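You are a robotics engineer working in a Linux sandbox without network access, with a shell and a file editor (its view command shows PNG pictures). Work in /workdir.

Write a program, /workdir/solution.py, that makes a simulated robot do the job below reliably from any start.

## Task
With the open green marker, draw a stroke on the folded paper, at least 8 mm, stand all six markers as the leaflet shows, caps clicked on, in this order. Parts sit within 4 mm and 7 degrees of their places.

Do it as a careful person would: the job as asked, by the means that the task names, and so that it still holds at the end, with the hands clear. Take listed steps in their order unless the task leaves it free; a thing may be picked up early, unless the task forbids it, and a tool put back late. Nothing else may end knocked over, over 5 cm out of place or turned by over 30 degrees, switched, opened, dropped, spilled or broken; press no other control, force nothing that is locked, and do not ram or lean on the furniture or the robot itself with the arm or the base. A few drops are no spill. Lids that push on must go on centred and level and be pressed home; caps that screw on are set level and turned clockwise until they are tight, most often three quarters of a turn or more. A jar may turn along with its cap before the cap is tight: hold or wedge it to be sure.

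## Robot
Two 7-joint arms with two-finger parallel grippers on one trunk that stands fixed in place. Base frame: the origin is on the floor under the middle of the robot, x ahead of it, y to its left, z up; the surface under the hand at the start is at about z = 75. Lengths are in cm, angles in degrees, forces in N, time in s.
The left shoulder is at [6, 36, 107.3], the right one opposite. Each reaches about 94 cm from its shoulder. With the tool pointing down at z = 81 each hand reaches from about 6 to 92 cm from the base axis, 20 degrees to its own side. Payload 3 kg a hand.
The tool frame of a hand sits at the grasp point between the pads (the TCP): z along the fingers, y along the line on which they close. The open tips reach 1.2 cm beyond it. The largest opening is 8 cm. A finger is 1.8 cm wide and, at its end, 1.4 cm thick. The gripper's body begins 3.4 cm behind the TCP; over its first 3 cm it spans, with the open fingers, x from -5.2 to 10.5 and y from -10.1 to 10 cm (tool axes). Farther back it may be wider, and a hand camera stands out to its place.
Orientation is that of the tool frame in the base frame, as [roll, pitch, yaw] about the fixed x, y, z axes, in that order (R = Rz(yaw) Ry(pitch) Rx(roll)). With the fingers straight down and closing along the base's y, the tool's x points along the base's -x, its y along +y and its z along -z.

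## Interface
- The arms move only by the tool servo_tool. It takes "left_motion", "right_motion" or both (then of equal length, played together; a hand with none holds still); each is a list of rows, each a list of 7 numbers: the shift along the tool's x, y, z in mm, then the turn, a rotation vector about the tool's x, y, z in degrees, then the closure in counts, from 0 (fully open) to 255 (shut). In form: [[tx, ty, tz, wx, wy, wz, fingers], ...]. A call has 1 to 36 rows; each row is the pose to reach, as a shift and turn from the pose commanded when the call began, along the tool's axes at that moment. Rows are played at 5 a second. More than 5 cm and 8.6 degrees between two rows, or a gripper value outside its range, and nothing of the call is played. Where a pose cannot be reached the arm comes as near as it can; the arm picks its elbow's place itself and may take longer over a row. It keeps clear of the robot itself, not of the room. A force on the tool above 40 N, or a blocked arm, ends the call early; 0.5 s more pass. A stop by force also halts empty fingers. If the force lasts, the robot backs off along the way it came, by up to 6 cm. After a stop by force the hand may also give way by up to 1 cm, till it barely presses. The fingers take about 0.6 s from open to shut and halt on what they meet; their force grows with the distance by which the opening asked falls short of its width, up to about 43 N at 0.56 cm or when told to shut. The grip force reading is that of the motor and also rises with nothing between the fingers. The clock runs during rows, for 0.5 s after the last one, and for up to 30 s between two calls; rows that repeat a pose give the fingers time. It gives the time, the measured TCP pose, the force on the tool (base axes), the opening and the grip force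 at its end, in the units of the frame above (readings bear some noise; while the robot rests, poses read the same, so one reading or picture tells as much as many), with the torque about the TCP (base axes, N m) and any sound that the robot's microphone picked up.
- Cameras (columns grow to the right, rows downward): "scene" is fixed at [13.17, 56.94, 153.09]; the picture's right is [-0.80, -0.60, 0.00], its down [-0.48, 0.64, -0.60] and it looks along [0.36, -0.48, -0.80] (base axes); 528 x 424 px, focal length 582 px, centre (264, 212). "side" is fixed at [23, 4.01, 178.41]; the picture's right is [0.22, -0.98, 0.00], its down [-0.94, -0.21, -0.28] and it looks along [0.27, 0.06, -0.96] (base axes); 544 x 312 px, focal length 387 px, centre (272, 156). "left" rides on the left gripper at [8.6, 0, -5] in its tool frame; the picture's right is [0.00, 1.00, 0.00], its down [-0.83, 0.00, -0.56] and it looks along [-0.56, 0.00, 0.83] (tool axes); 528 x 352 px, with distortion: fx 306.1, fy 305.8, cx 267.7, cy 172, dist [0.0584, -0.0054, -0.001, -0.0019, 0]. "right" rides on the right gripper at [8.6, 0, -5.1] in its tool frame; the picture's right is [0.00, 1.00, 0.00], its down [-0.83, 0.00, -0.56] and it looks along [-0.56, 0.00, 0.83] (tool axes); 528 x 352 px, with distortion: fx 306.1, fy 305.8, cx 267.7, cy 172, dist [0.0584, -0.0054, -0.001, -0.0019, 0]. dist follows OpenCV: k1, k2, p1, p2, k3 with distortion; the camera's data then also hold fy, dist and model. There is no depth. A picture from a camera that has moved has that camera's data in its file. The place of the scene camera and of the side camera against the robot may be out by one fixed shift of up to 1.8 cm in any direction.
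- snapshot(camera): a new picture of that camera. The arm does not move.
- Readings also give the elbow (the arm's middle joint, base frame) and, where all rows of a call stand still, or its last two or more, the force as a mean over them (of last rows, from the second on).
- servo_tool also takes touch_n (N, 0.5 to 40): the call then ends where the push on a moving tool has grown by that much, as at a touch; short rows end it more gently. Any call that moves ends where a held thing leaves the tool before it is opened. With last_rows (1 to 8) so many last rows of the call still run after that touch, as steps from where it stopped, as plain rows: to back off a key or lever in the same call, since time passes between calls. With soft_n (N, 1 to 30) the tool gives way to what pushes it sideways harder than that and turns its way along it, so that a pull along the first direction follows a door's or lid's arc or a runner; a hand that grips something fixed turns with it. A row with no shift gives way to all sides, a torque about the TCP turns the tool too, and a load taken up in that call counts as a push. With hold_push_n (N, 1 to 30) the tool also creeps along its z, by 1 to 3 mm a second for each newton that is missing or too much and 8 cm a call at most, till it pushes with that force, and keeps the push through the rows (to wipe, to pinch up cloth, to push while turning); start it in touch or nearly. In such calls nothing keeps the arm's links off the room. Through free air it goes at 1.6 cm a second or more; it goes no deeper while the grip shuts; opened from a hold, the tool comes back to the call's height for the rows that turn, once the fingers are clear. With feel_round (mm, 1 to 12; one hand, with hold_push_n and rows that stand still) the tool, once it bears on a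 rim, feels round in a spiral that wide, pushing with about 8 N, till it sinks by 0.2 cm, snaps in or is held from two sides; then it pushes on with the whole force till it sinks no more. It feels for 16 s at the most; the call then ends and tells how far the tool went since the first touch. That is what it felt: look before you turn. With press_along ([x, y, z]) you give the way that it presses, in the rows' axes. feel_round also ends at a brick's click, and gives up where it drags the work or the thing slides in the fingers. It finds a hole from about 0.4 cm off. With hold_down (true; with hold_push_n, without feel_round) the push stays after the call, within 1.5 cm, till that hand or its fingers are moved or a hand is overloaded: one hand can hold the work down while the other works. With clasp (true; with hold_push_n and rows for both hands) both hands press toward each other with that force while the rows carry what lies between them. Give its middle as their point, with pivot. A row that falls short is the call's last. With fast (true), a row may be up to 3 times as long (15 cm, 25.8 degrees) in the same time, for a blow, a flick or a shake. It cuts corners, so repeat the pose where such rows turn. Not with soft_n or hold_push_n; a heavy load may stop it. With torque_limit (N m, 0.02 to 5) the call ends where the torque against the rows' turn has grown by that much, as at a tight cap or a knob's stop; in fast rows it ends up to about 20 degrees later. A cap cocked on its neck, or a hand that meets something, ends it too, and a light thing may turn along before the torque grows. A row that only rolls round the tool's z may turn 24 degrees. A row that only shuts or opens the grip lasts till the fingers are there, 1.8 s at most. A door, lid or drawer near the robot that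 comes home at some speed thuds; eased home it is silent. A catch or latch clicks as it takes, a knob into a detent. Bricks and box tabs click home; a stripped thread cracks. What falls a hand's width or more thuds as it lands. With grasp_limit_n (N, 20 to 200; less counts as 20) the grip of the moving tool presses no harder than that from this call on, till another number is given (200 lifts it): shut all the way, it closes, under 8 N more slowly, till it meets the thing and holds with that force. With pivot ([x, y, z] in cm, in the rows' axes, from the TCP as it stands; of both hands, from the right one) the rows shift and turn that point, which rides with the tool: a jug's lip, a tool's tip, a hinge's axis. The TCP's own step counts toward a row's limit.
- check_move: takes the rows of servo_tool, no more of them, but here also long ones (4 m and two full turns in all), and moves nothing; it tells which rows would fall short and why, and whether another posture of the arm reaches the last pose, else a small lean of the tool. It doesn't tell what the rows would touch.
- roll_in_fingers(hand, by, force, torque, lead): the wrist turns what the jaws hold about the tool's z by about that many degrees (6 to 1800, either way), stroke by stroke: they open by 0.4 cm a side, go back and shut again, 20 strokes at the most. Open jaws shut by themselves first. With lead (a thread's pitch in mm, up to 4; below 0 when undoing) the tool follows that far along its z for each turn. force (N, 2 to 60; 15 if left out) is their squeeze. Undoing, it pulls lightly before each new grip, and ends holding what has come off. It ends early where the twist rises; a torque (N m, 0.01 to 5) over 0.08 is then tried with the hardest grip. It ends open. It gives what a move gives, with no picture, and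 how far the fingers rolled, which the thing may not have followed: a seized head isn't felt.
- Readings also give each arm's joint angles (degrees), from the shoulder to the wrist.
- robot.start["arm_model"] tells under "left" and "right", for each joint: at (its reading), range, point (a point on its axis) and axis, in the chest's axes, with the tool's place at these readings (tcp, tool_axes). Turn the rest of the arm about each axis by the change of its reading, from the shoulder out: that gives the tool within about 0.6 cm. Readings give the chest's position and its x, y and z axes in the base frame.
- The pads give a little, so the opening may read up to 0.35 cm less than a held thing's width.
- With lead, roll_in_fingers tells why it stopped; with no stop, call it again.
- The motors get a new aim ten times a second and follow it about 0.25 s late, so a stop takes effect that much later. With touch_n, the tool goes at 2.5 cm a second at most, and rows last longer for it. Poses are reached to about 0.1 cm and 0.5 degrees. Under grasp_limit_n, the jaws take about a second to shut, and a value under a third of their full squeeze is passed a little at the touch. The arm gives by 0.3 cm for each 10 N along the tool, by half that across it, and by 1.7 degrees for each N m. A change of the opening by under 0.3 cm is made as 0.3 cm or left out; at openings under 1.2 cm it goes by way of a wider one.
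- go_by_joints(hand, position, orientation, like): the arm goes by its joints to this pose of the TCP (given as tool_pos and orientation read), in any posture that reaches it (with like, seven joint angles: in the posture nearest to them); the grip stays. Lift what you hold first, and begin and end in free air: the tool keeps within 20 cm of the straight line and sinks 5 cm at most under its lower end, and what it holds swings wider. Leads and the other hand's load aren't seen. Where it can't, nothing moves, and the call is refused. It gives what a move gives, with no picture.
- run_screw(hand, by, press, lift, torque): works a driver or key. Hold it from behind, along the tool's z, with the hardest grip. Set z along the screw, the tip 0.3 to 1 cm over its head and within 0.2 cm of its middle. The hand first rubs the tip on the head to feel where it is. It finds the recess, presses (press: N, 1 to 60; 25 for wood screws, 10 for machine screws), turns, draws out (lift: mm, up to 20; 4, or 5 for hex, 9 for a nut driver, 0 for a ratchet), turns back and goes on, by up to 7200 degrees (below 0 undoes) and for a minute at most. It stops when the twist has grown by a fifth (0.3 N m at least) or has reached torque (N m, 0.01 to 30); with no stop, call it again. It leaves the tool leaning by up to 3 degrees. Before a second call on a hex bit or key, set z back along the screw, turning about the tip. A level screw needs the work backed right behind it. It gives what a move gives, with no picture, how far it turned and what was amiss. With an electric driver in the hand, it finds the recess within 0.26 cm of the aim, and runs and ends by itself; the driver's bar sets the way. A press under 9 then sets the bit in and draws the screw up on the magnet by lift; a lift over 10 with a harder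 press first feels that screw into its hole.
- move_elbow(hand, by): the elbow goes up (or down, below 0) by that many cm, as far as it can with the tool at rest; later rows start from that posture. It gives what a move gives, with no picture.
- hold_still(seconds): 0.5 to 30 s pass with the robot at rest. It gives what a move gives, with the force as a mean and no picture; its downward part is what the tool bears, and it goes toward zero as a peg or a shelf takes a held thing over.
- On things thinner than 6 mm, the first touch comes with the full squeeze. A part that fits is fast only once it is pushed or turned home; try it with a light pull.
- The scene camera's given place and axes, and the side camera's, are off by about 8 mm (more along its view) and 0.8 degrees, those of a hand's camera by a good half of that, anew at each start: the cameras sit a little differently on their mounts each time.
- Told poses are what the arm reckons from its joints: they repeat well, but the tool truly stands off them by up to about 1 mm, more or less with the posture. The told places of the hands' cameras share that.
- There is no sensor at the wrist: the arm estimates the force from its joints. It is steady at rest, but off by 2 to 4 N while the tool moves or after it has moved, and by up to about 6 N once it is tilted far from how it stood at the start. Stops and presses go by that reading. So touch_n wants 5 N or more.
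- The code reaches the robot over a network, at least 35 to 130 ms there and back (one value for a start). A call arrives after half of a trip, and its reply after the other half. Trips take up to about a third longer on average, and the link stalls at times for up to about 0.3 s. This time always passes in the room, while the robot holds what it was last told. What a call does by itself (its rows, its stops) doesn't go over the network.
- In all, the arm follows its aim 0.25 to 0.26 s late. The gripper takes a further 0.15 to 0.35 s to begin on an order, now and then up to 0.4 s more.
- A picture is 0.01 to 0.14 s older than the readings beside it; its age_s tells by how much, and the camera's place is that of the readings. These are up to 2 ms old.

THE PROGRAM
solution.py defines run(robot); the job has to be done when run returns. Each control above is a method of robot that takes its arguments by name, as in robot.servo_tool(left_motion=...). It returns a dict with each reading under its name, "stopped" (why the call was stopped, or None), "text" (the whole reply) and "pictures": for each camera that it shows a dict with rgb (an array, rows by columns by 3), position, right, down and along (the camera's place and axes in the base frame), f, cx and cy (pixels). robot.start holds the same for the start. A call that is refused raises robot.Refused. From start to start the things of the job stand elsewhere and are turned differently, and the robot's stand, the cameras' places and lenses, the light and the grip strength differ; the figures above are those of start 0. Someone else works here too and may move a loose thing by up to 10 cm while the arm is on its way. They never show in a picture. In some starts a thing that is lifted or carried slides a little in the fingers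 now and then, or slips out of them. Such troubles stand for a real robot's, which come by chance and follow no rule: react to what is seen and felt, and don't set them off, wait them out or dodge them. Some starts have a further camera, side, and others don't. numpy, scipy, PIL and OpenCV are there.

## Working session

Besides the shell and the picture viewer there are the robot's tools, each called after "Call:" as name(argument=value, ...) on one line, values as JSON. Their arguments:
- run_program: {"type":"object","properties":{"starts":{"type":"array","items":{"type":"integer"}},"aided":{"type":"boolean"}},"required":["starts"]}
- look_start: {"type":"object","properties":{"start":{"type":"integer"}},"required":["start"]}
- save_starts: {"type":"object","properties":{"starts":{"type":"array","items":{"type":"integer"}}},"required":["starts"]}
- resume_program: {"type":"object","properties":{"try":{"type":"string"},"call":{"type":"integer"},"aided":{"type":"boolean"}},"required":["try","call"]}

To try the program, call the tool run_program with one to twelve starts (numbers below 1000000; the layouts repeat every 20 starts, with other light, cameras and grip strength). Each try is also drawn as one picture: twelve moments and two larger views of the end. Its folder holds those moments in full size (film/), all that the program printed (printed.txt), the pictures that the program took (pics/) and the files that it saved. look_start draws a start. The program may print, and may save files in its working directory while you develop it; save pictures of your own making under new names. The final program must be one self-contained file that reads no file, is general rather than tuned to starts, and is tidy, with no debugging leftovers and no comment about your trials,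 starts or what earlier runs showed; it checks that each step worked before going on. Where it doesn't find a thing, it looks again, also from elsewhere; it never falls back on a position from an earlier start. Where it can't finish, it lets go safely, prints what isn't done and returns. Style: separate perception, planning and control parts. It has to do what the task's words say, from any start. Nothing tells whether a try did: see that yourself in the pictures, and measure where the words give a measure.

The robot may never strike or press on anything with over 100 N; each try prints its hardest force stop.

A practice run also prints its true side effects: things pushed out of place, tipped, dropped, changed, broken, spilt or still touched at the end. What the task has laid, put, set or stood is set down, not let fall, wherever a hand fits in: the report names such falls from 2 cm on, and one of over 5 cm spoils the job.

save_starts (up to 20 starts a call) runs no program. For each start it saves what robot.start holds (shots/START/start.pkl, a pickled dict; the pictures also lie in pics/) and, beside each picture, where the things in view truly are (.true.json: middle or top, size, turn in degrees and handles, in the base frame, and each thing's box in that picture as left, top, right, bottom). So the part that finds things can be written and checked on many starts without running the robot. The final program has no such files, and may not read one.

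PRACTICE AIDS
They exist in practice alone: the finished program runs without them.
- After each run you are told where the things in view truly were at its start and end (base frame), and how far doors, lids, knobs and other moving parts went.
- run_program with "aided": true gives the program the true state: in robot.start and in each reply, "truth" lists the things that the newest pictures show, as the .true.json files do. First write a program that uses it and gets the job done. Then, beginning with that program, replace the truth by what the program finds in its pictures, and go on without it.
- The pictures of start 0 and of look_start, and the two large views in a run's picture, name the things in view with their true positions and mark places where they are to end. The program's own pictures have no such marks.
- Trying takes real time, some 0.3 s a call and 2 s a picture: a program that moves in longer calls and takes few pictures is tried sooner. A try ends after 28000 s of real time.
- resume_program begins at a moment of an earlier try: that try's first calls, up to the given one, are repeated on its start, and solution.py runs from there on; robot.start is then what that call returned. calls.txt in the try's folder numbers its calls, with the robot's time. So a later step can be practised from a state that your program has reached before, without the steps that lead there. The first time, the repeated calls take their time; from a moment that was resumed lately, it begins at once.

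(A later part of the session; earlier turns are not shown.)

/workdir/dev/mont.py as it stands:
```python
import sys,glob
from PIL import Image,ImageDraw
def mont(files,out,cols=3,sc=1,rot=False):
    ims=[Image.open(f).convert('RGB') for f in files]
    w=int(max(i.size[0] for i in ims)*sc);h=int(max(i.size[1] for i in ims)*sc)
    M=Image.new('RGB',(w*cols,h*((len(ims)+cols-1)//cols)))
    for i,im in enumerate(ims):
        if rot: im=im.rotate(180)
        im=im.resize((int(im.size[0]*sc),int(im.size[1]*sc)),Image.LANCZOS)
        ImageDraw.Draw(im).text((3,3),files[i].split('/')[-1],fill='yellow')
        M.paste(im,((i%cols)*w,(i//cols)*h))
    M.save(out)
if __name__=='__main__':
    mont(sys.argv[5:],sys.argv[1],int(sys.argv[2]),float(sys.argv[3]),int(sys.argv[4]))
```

Call:
run_program(starts=[0], aided=true)

```text
start 0: the program ran to its end; ended at 50 s after 45 calls; force stops 0; side effects: none; picture: runs/003_start0/film.png
truly, at the start (base frame, cm): open green marker middle [42.4, 22.0, 77.5], turned -90.0 degrees; folded paper middle [42.0, 1.1, 76.0], its own corners [[35.7, 4.7, 75.9], [35.7, -2.4, 76.1], [48.1, -2.7, 76.1], [48.1, 5.0, 75.9]], 40% lying open; open black marker middle [42.4, 27.5, 77.5], turned -90.0 degrees; open blue marker middle [42.4, -31.0, 77.5], turned -90.0 degrees; open red marker middle [42.4, -25.5, 77.5], turned -90.0 degrees; open orange marker middle [42.4, 33.0, 77.5], turned -90.0 degrees; capped purple marker middle [42.7, -20.0, 77.5], turned -90.0 degrees; loose black cap middle [59.3, -20.7, 76.7], turned 59.0 degrees; loose blue cap middle [60.9, 27.9, 76.7], turned 30.0 degrees; loose red cap middle [59.3, 22.3, 76.7], turned -40.0 degrees; loose green cap middle [57.0, -25.5, 77.6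], turned -90.0 degrees; loose orange cap middle [59.2, -28.6, 76.7], turned 79.0 degrees; marker stand middle [58.0, 1.0, 78.0], turned -90.0 degrees; trying board middle [49.0, 1.0, 76.3], turned -90.0 degrees
truly, at the end (base frame, cm): open green marker middle [57.1, -1.9, 85.9], turned -67.0 degrees; folded paper middle [42.0, 1.1, 76.0], its own corners [[35.7, 4.7, 75.9], [35.7, -2.4, 76.1], [48.1, -2.7, 76.1], [48.1, 5.0, 75.9]], 40% lying open; open black marker middle [42.4, 27.5, 77.5], turned -90.0 degrees; open blue marker middle [42.4, -31.0, 77.5], turned -90.0 degrees; open red marker middle [42.4, -25.5, 77.5], turned -90.0 degrees; open orange marker middle [42.4, 33.0, 77.5], turned -90.0 degrees; capped purple marker middle [42.7, -20.0, 77.5], turned -90.0 degrees; loose black cap middle [59.3, -20.7, 76.7], turned 59.0 degrees; loose blue cap middle [60.9, 27.9, 76.7], turned 30.0 degrees; loose red cap middle [59.3, 22.3, 76.7], turned -40.0 degrees; loose green cap middle [57.0, -25.5, 77.6], turned -90.0 degrees; loose orange cap middle [59.2, -28.6, 76.7], turned 79.0 degrees; marker stand middle [58.0, 1.0, 78.0], turned -90.0 degrees; trying board middle [49.0, 1.0, 76.3], turned -90.0 degrees; marker stand leaflet middle [84.1, 10.4, 88.3], turned -94.0 degrees; red-capped marker middle [98.2, -34.0, 81.8], turned 130.0 degrees
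46.7, 140.9, 13.9, 50.0, -152.7] t 35.8 None [] {}
left GJ [  53.4   30.6   -1.8  116.5 -104.9   79.5  -31.3] 0.00847428036382037 -> [58.57, -1.3, 95.0] [-63.2, -89.9, -96.9] F [4.5, -0.3, -0.1] w 1.46 43.0 q [53.1, 30.6, -1.4, 116.6, -105.3, 79.6, -31.4] t 40.8 None [] {}
   X []
   TRUTH [{'name': 'open green marker', 'centre': [58.7, -1.3, 95.8], 'size': [1.6, 1.6, 13.8], 'yaw': -68.0, 'tilt': 3, 'foot_top_z': [88.9, 102.7]}]
left move [58.55 -1.25 87.  ] -> [58.54, -1.19, 86.95] [-102.9, -90.0, -57.2] F [4.3, 0.1, 0.3] w 1.46 42.6 q [53.2, 41.4, -1.3, 112.0, -105.7, 81.4, -25.3] t 42.2 None [] {}
right move [ 58 -20  92] -> [57.95, -20.01, 91.97] [179.7, 29.8, -90.1] F [-1.8, -1.6, -0.4] w 8.0 0.1 q [23.8, 12.0, -12.7, 129.3, 49.0, 44.4, -116.1] t 44.0 None [] {}
   TRUTH [{'name': 'open green marker', 'centre': [58.7, -1.1, 87.8], 'size': [1.6, 1.6, 13.8], 'yaw': -68.0, 'tilt': 3, 'foot_top_z': [80.9, 94.7]}]
left move [58.55 -1.25 87.  ] -> [58.57, -1.27, 87.0] [69.5, -90.0, 130.4] F [3.5, 0.1, -0.1] w 1.46 43.2 q [53.2, 41.4, -1.3, 111.9, -105.7, 81.3, -25.4] t 44.8 None [] {}
left move [58.55 -1.25 82.  ] -> [58.55, -1.32, 86.11] [64.2, -90.0, 135.7] F [3.3, 0.5, -0.9] w 1.46 43.1 q [53.3, 42.7, -1.3, 111.2, -105.6, 81.5, -24.9] t 46.6 stopped in row 6 (left hand): the force on the tool changed by as much as was asked; the commanded pose now lies on the row's line, as far along as the tool got [] {}
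   X ["left joints allow a turn about the tool's z of: [180.0, -140.0]", "stopped in row 6 (left hand): the force on the tool changed by as much as was asked; the commanded pose now lies on the row's line, as far along as the tool got"]
   TRUTH [{'name': 'open green marker', 'centre': [58.7, -1.3, 86.9], 'size': [1.6, 1.6, 13.8], 'yaw': -68.0, 'tilt': 3, 'foot_top_z': [80.0, 93.8]}]
left grip 3 -> [58.55, -1.32, 86.11] [71.1, -90.0, 128.9] F [3.3, 0.7, -0.8] w 2.94 0.0 q [53.3, 42.7, -1.3, 111.2, -105.7, 81.5, -24.9] t 48.5 None [] {}
   TRUTH [{'name': 'open green marker', 'centre': [57.1, -1.9, 85.9], 'size': [1.6, 1.6, 13.8], 'yaw': -67.0, 'tilt': 15, 'foot_top_z': [79.1, 92.8]}]
left move [54.79 -2.69 87.11] -> [54.82, -2.61, 87.1] [47.3, -90.0, 152.6] F [4.6, 0.4, -1.4] w 2.94 0.0 q [55.8, 40.0, 0.5, 114.4, -102.7, 84.3, -25.0] t 49.6 None [] {}
```

```bash
cd /workdir; head -42 runs/003_start0/printed.txt | grep -v "X \[\"left joints allow a turn about the tool's z of: [^\"]*\"\]" | sed 's/None \[\] {}//'| cut -c1-230; python3 dev/mont.py /tmp/a.png 3 1.1 1 $(ls runs/003_start0/pics/*.png | grep -v 000_ | tail -n +3)
```

```text
left GJ [   2.   -17.5   20.4  156.6    9.3   40.2 -165.6] 5.9214433561589326e-05 -> [42.02, 21.98, 94.95] [179.9, 0.0, 0.0] F [-0.4, 1.0, 1.8] w 8.0 0.0 q [2.0, -17.4, 20.4, 156.5, 9.4, 40.2, -165.7] t 4.9 
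   X []
left grip 3.4 -> [42.02, 21.98, 94.96] [179.9, 0.0, 0.1] F [-0.5, 1.0, 1.8] w 3.44 0.0 q [2.0, -17.4, 20.4, 156.5, 9.4, 40.2, -165.6] t 6.9 
left move [41.5 22.  81. ] -> [41.44, 22.02, 81.07] [-179.8, -3.9, -0.3] F [-1.0, 0.6, -1.5] w 3.44 0.0 q [1.3, 9.0, 15.1, 159.8, -25.4, 8.5, -139.1] t 8.2 
left move [41.5 22.  77.7] -> [41.55, 22.02, 77.66] [-179.9, -4.0, 0.2] F [-2.2, 1.3, 0.4] w 3.44 0.0 q [10.7, 16.7, 3.2, 156.9, -37.4, 3.3, -128.7] t 9.7 
left grip 0 -> [41.55, 22.03, 77.67] [-179.9, -4.0, 0.2] F [-2.1, 1.6, 0.4] w 1.46 43.0 q [10.8, 16.7, 3.2, 156.9, -37.4, 3.3, -128.7] t 11.9 
   TRUTH [{'name': 'open green marker', 'centre': [42.4, 22.0, 77.5], 'size': [1.6, 1.6, 13.8], 'yaw': -90.0, 'tilt': 90, 'foot_top_z': [76.7, 78.3]}]
left move [41.5 22.  90. ] -> [41.43, 22.05, 90.03] [179.5, -0.2, 0.1] F [-1.9, 0.4, -1.2] w 1.46 43.3 q [-4.7, -10.8, 28.2, 159.5, 10.8, 30.1, -166.3] t 14.0 
   TRUTH [{'name': 'open green marker', 'centre': [42.3, 22.0, 89.7], 'size': [1.6, 1.6, 13.8], 'yaw': -90.0, 'tilt': 94, 'foot_top_z': [88.5, 91.0]}]
left move [42  8 90] -> [42.02, 7.97, 89.86] [-179.6, 0.1, -0.1] F [-1.0, 1.0, -1.6] w 1.46 42.9 q [0.4, 2.6, 37.2, 145.5, -3.4, 32.8, -139.7] t 15.6 
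right move [ 44 -14  98] -> [43.99, -13.94, 98.0] [-179.9, 40.1, -90.0] F [-1.9, -0.9, 1.4] w 8.0 0.1 q [32.8, -13.5, -11.2, 152.5, 59.4, 40.7, -115.1] t 19.0 
   TRUTH [{'name': 'open green marker', 'centre': [42.9, 8.0, 89.6], 'size': [1.6, 1.6, 13.8], 'yaw': -90.0, 'tilt': 94, 'foot_top_z': [88.3, 90.9]}]
[[ 2.92560716e-16 -1.00000000e+00 -1.42727521e-16]
 [-7.66044443e-01 -3.15857992e-16  6.42787610e-01]
 [-6.42787610e-01 -7.87187789e-17 -7.66044443e-01]]
left move [36.06  1.   84.98] -> [35.97, 0.96, 85.03] [179.9, 40.0, -0.2] F [-2.8, 0.9, 1.6] w 1.46 43.0 q [-1.6, 31.1, 43.0, 123.1, 5.9, 64.2, -141.4] t 20.8 
right move [ 42 -18  90] -> [42.02, -18.03, 89.97] [-180.0, 20.0, -89.7] F [0.7, -1.2, 0.2] w 8.0 0.1 q [30.3, -6.9, -5.5, 157.8, 42.1, 26.7, -103.0] t 22.1 
   TRUTH [{'name': 'open green marker', 'centre': [36.5, 1.0, 84.3], 'size': [1.6, 1.6, 13.8], 'yaw': -90.0, 'tilt': 134, 'foot_top_z': [79.0, 89.6]}]
left move [36.06  1.   81.98] -> [36.09, 0.96, 81.92] [179.9, 39.9, -0.2] F [-2.5, 0.9, 1.4] w 1.46 42.6 q [0.1, 35.3, 40.8, 122.6, 3.5, 60.9, -141.1] t 23.2 
left move [36.06  1.   81.58] -> [36.07, 0.99, 81.61] [179.9, 40.0, -0.1] F [-2.5, 0.7, 2.3] w 1.46 42.8 q [0.2, 35.7, 40.6, 122.5, 3.3, 60.7, -141.0] t 24.0 
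left move [36.06  1.   81.38] -> [36.07, 0.97, 81.44] [179.9, 39.9, -0.1] F [-3.1, 0.5, 3.4] w 1.46 42.9 q [0.3, 35.9, 40.5, 122.5, 3.2, 60.4, -141.0] t 24.7 
left move [36.06  1.   81.28] -> [36.05, 0.93, 81.39] [-179.7, 39.9, 0.5] F [-4.9, 0.5, 8.1] w 1.46 43.1 q [0.5, 36.0, 40.4, 122.5, 3.2, 60.3, -140.5] t 25.5 
left move [36.06  1.   81.18] -> [35.97, 0.99, 81.33] [179.9, 39.9, -0.3] F [-6.8, 1.6, 11.5] w 1.46 43.0 q [0.4, 36.1, 40.4, 122.6, 3.0, 60.3, -141.1] t 26.3 
left move [36.06  1.   81.08] -> [36.02, 1.04, 81.02] [179.9, 40.2, 0.0] F [-7.2, 0.5, 10.1] w 1.46 42.8 q [0.4, 36.6, 40.2, 122.4, 3.0, 60.2, -141.0] t 27.1 
left move [36.06  1.   80.98] -> [36.16, 1.07, 80.94] [179.9, 39.9, 0.0] F [-6.9, 2.1, 8.9] w 1.46 43.0 q [0.5, 36.6, 40.1, 122.3, 2.8, 60.0, -141.0] t 27.8 
left move [34.06  1.   80.98] -> [34.06, 1.01, 80.83] [-179.6, 40.2, 0.3] F [-3.0, 0.9, 0.7] w 1.46 42.5 q [0.5, 35.5, 41.2, 125.3, 3.7, 58.3, -140.3] t 30.0 
left move [34.06  1.   84.98] -> [34.08, 1.03, 84.95] [179.9, 39.9, -0.1] F [-4.0, 0.2, 2.3] w 1.46 43.0 q [-2.7, 29.6, 44.9, 126.6, 6.9, 62.0, -141.0] t 31.5 
   TRUTH [{'name': 'folded paper', 'centre': [42.0, 1.1, 76.0], 'corners': [[48.1, -2.7, 76.1], [48.1, 5.0, 75.9], [35.7, 4.7, 75.9], [35.7, -2.4, 76.1]], 'top_z': 76.1, 'lies_open': 0.4}]
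   TRUTH [{'name': 'open green marker', 'centre': [34.6, 1.0, 84.3], 'size': [1.6, 1.6, 13.8], 'yaw': -91.0, 'tilt': 127, 'foot_top_z': [79.5, 89.2]}]
right move [ 50 -24 100] -> [50.02, -23.98, 100.06] [179.9, 30.0, -120.1] F [-0.7, 0.2, 0.5] w 8.0 0.1 q [22.0, -16.0, -9.4, 152.8, 42.9, 28.8, -83.1] t 33.3 
left move [ 42   8 100] -> [42.09, 7.95, 99.87] [179.9, 0.4, -0.1] F [-2.0, 1.0, -1.0] w 1.46 42.9 q [-9.3, -14.2, 46.7, 140.9, 13.9, 50.0, -152.7] t 35.8 
left GJ [  53.4   30.6   -1.8  116.5 -104.9   79.5  -31.3] 0.00847428036382037 -> [58.57, -1.3, 95.0] [-63.2, -89.9, -96.9] F [4.5, -0.3, -0.1] w 1.46 43.0 q [53.1, 30.6, -1.4, 116.6, -105.3, 79.6, -31.4] t 40.8 
```

View /tmp/a.png

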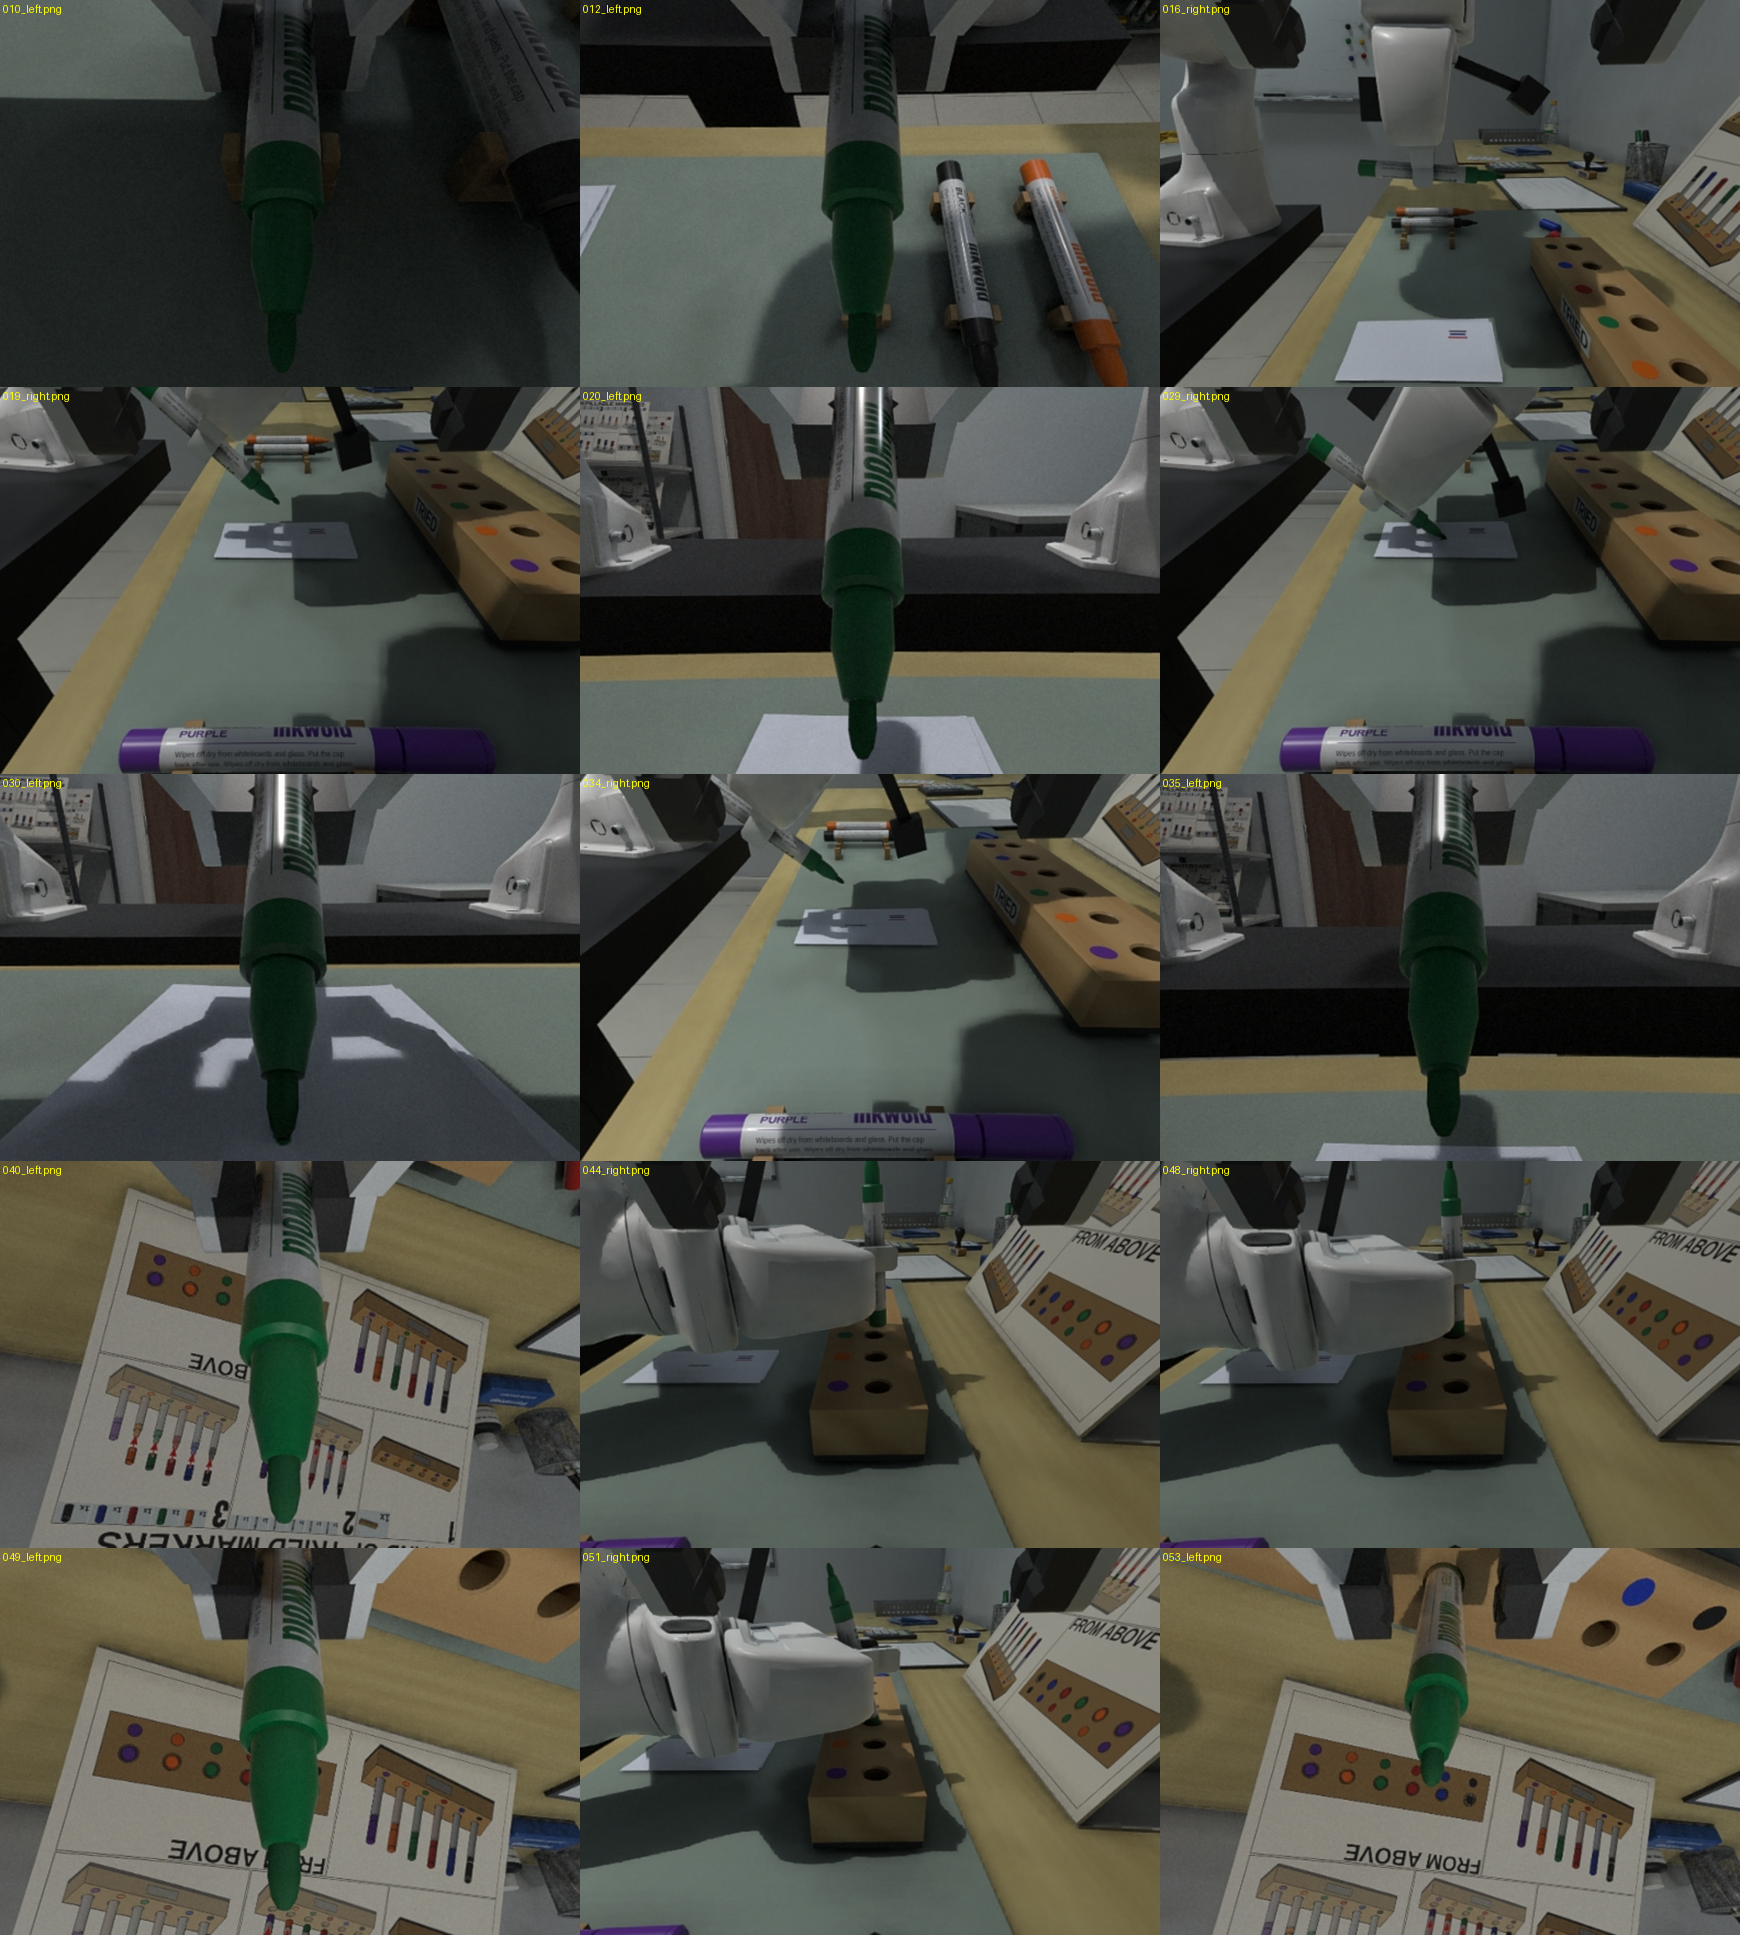

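```bash
cd /workdir; tail -5 runs/003_start0/calls.txt | cut -c1-200; python3 -c "
import pickle,numpy as np
from scipy.spatial.transform import Rotation as Rot
np.set_printoptions(precision=3,suppress=True)
def m(p,r,h):
    R=Rot.from_euler('xyz',r[h+'_orientation'],degrees=True).as_matrix()
    C=np.array([p['right'],p['down'],p['along']]).T
    print(h,R.T@(p['position']-np.array(r[h+'_tool_pos'])),(R.T@C)[:,2],(R.T@C)[:,0],p['f'],p['cx'],p['dist'][0])
for d in pickle.load(open('runs/003_start0/log.pkl','rb'))[:9]: m(d['pic'],d['read'],d['cam'])
for s in range(5):
    d=pickle.load(open(f'shots/{s}/start.pkl','rb'))
    for h in('left','right'): m(d['pictures'][h],d,h)
"; python3 dev/mont.py /tmp/a.png 5 0.7 1 $(for s in $(seq 0 19); do echo shots/$s/pics/000_$([ $((s%2)) = 0 ] && echo left || echo right).png; done)
```

```text
41 46.8 s snapshot
42 48.5 s servo_tool
43 48.6 s snapshot
44 49.6 s servo_tool
45 49.7 s snapshot
left [ 8.681 -0.031 -5.011] [-0.563 -0.     0.827] [-0.001  1.     0.   ] 306.1 267.7 0.0584
left [ 8.642 -0.05  -5.029] [-0.564 -0.001  0.826] [-0.     1.     0.001] 306.1 267.7 0.0584
left [ 8.642 -0.05  -5.029] [-0.564 -0.     0.826] [0.    1.    0.001] 306.1 267.7 0.0584
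left [ 8.678 -0.021 -4.98 ] [-0.564 -0.002  0.826] [-0.001  1.     0.002] 306.1 267.7 0.0584
right [ 8.523  0.181 -5.047] [-0.562 -0.002  0.827] [-0.003  1.     0.001] 306.1 267.7 0.0584
right [ 8.595  0.211 -5.065] [-0.562 -0.001  0.828] [-0.001  1.     0.001] 306.1 267.7 0.0584
left [ 8.661 -0.018 -5.048] [-0.562 -0.001  0.827] [-0.001  1.     0.001] 306.1 267.7 0.0584
right [ 8.583  0.172 -5.021] [-0.563 -0.     0.826] [-0.001  1.    -0.   ] 306.1 267.7 0.0584
left [ 8.648 -0.011 -5.028] [-0.562 -0.001  0.827] [-0.     1.     0.001] 306.1 267.7 0.0584
left [ 8.66 -0.03 -5.05] [-0.561 -0.     0.828] [-0.001  1.    -0.   ] 306.1 267.7 0.0584
right [ 8.569  0.18  -5.045] [-0.561 -0.001  0.828] [-0.001  1.    -0.   ] 306.1 267.7 0.0584
left [ 8.661 -0.075 -5.045] [-0.561  0.     0.828] [ 0.  1. -0.] 306.1 267.7 0.0584
right [ 8.56  0.18 -5.05] [-0.562 -0.001  0.827] [0.001 1.    0.001] 306.1 267.7 0.0584
left [ 8.66 -0.05 -5.03] [-0.562  0.001  0.827] [ 0.     1.    -0.002] 306.1 267.7 0.0584
right [ 8.559  0.16  -5.035] [-0.563  0.001  0.827] [ 0.     1.    -0.001] 306.1 267.7 0.0584
left [ 8.67 -0.03 -5.01] [-0.562  0.001  0.827] [-0.     1.    -0.002] 306.1 267.7 0.0584
right [ 8.549  0.14  -5.025] [-0.562  0.001  0.827] [ 0.001  1.    -0.001] 306.1 267.7 0.0584
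left [ 8.641 -0.015 -5.045] [-0.562 -0.     0.827] [0. 1. 0.] 306.1 267.7 0.0584
right [ 8.56   0.187 -5.011] [-0.563 -0.001  0.827] [-0.     1.     0.001] 306.1 267.7 0.0584
```

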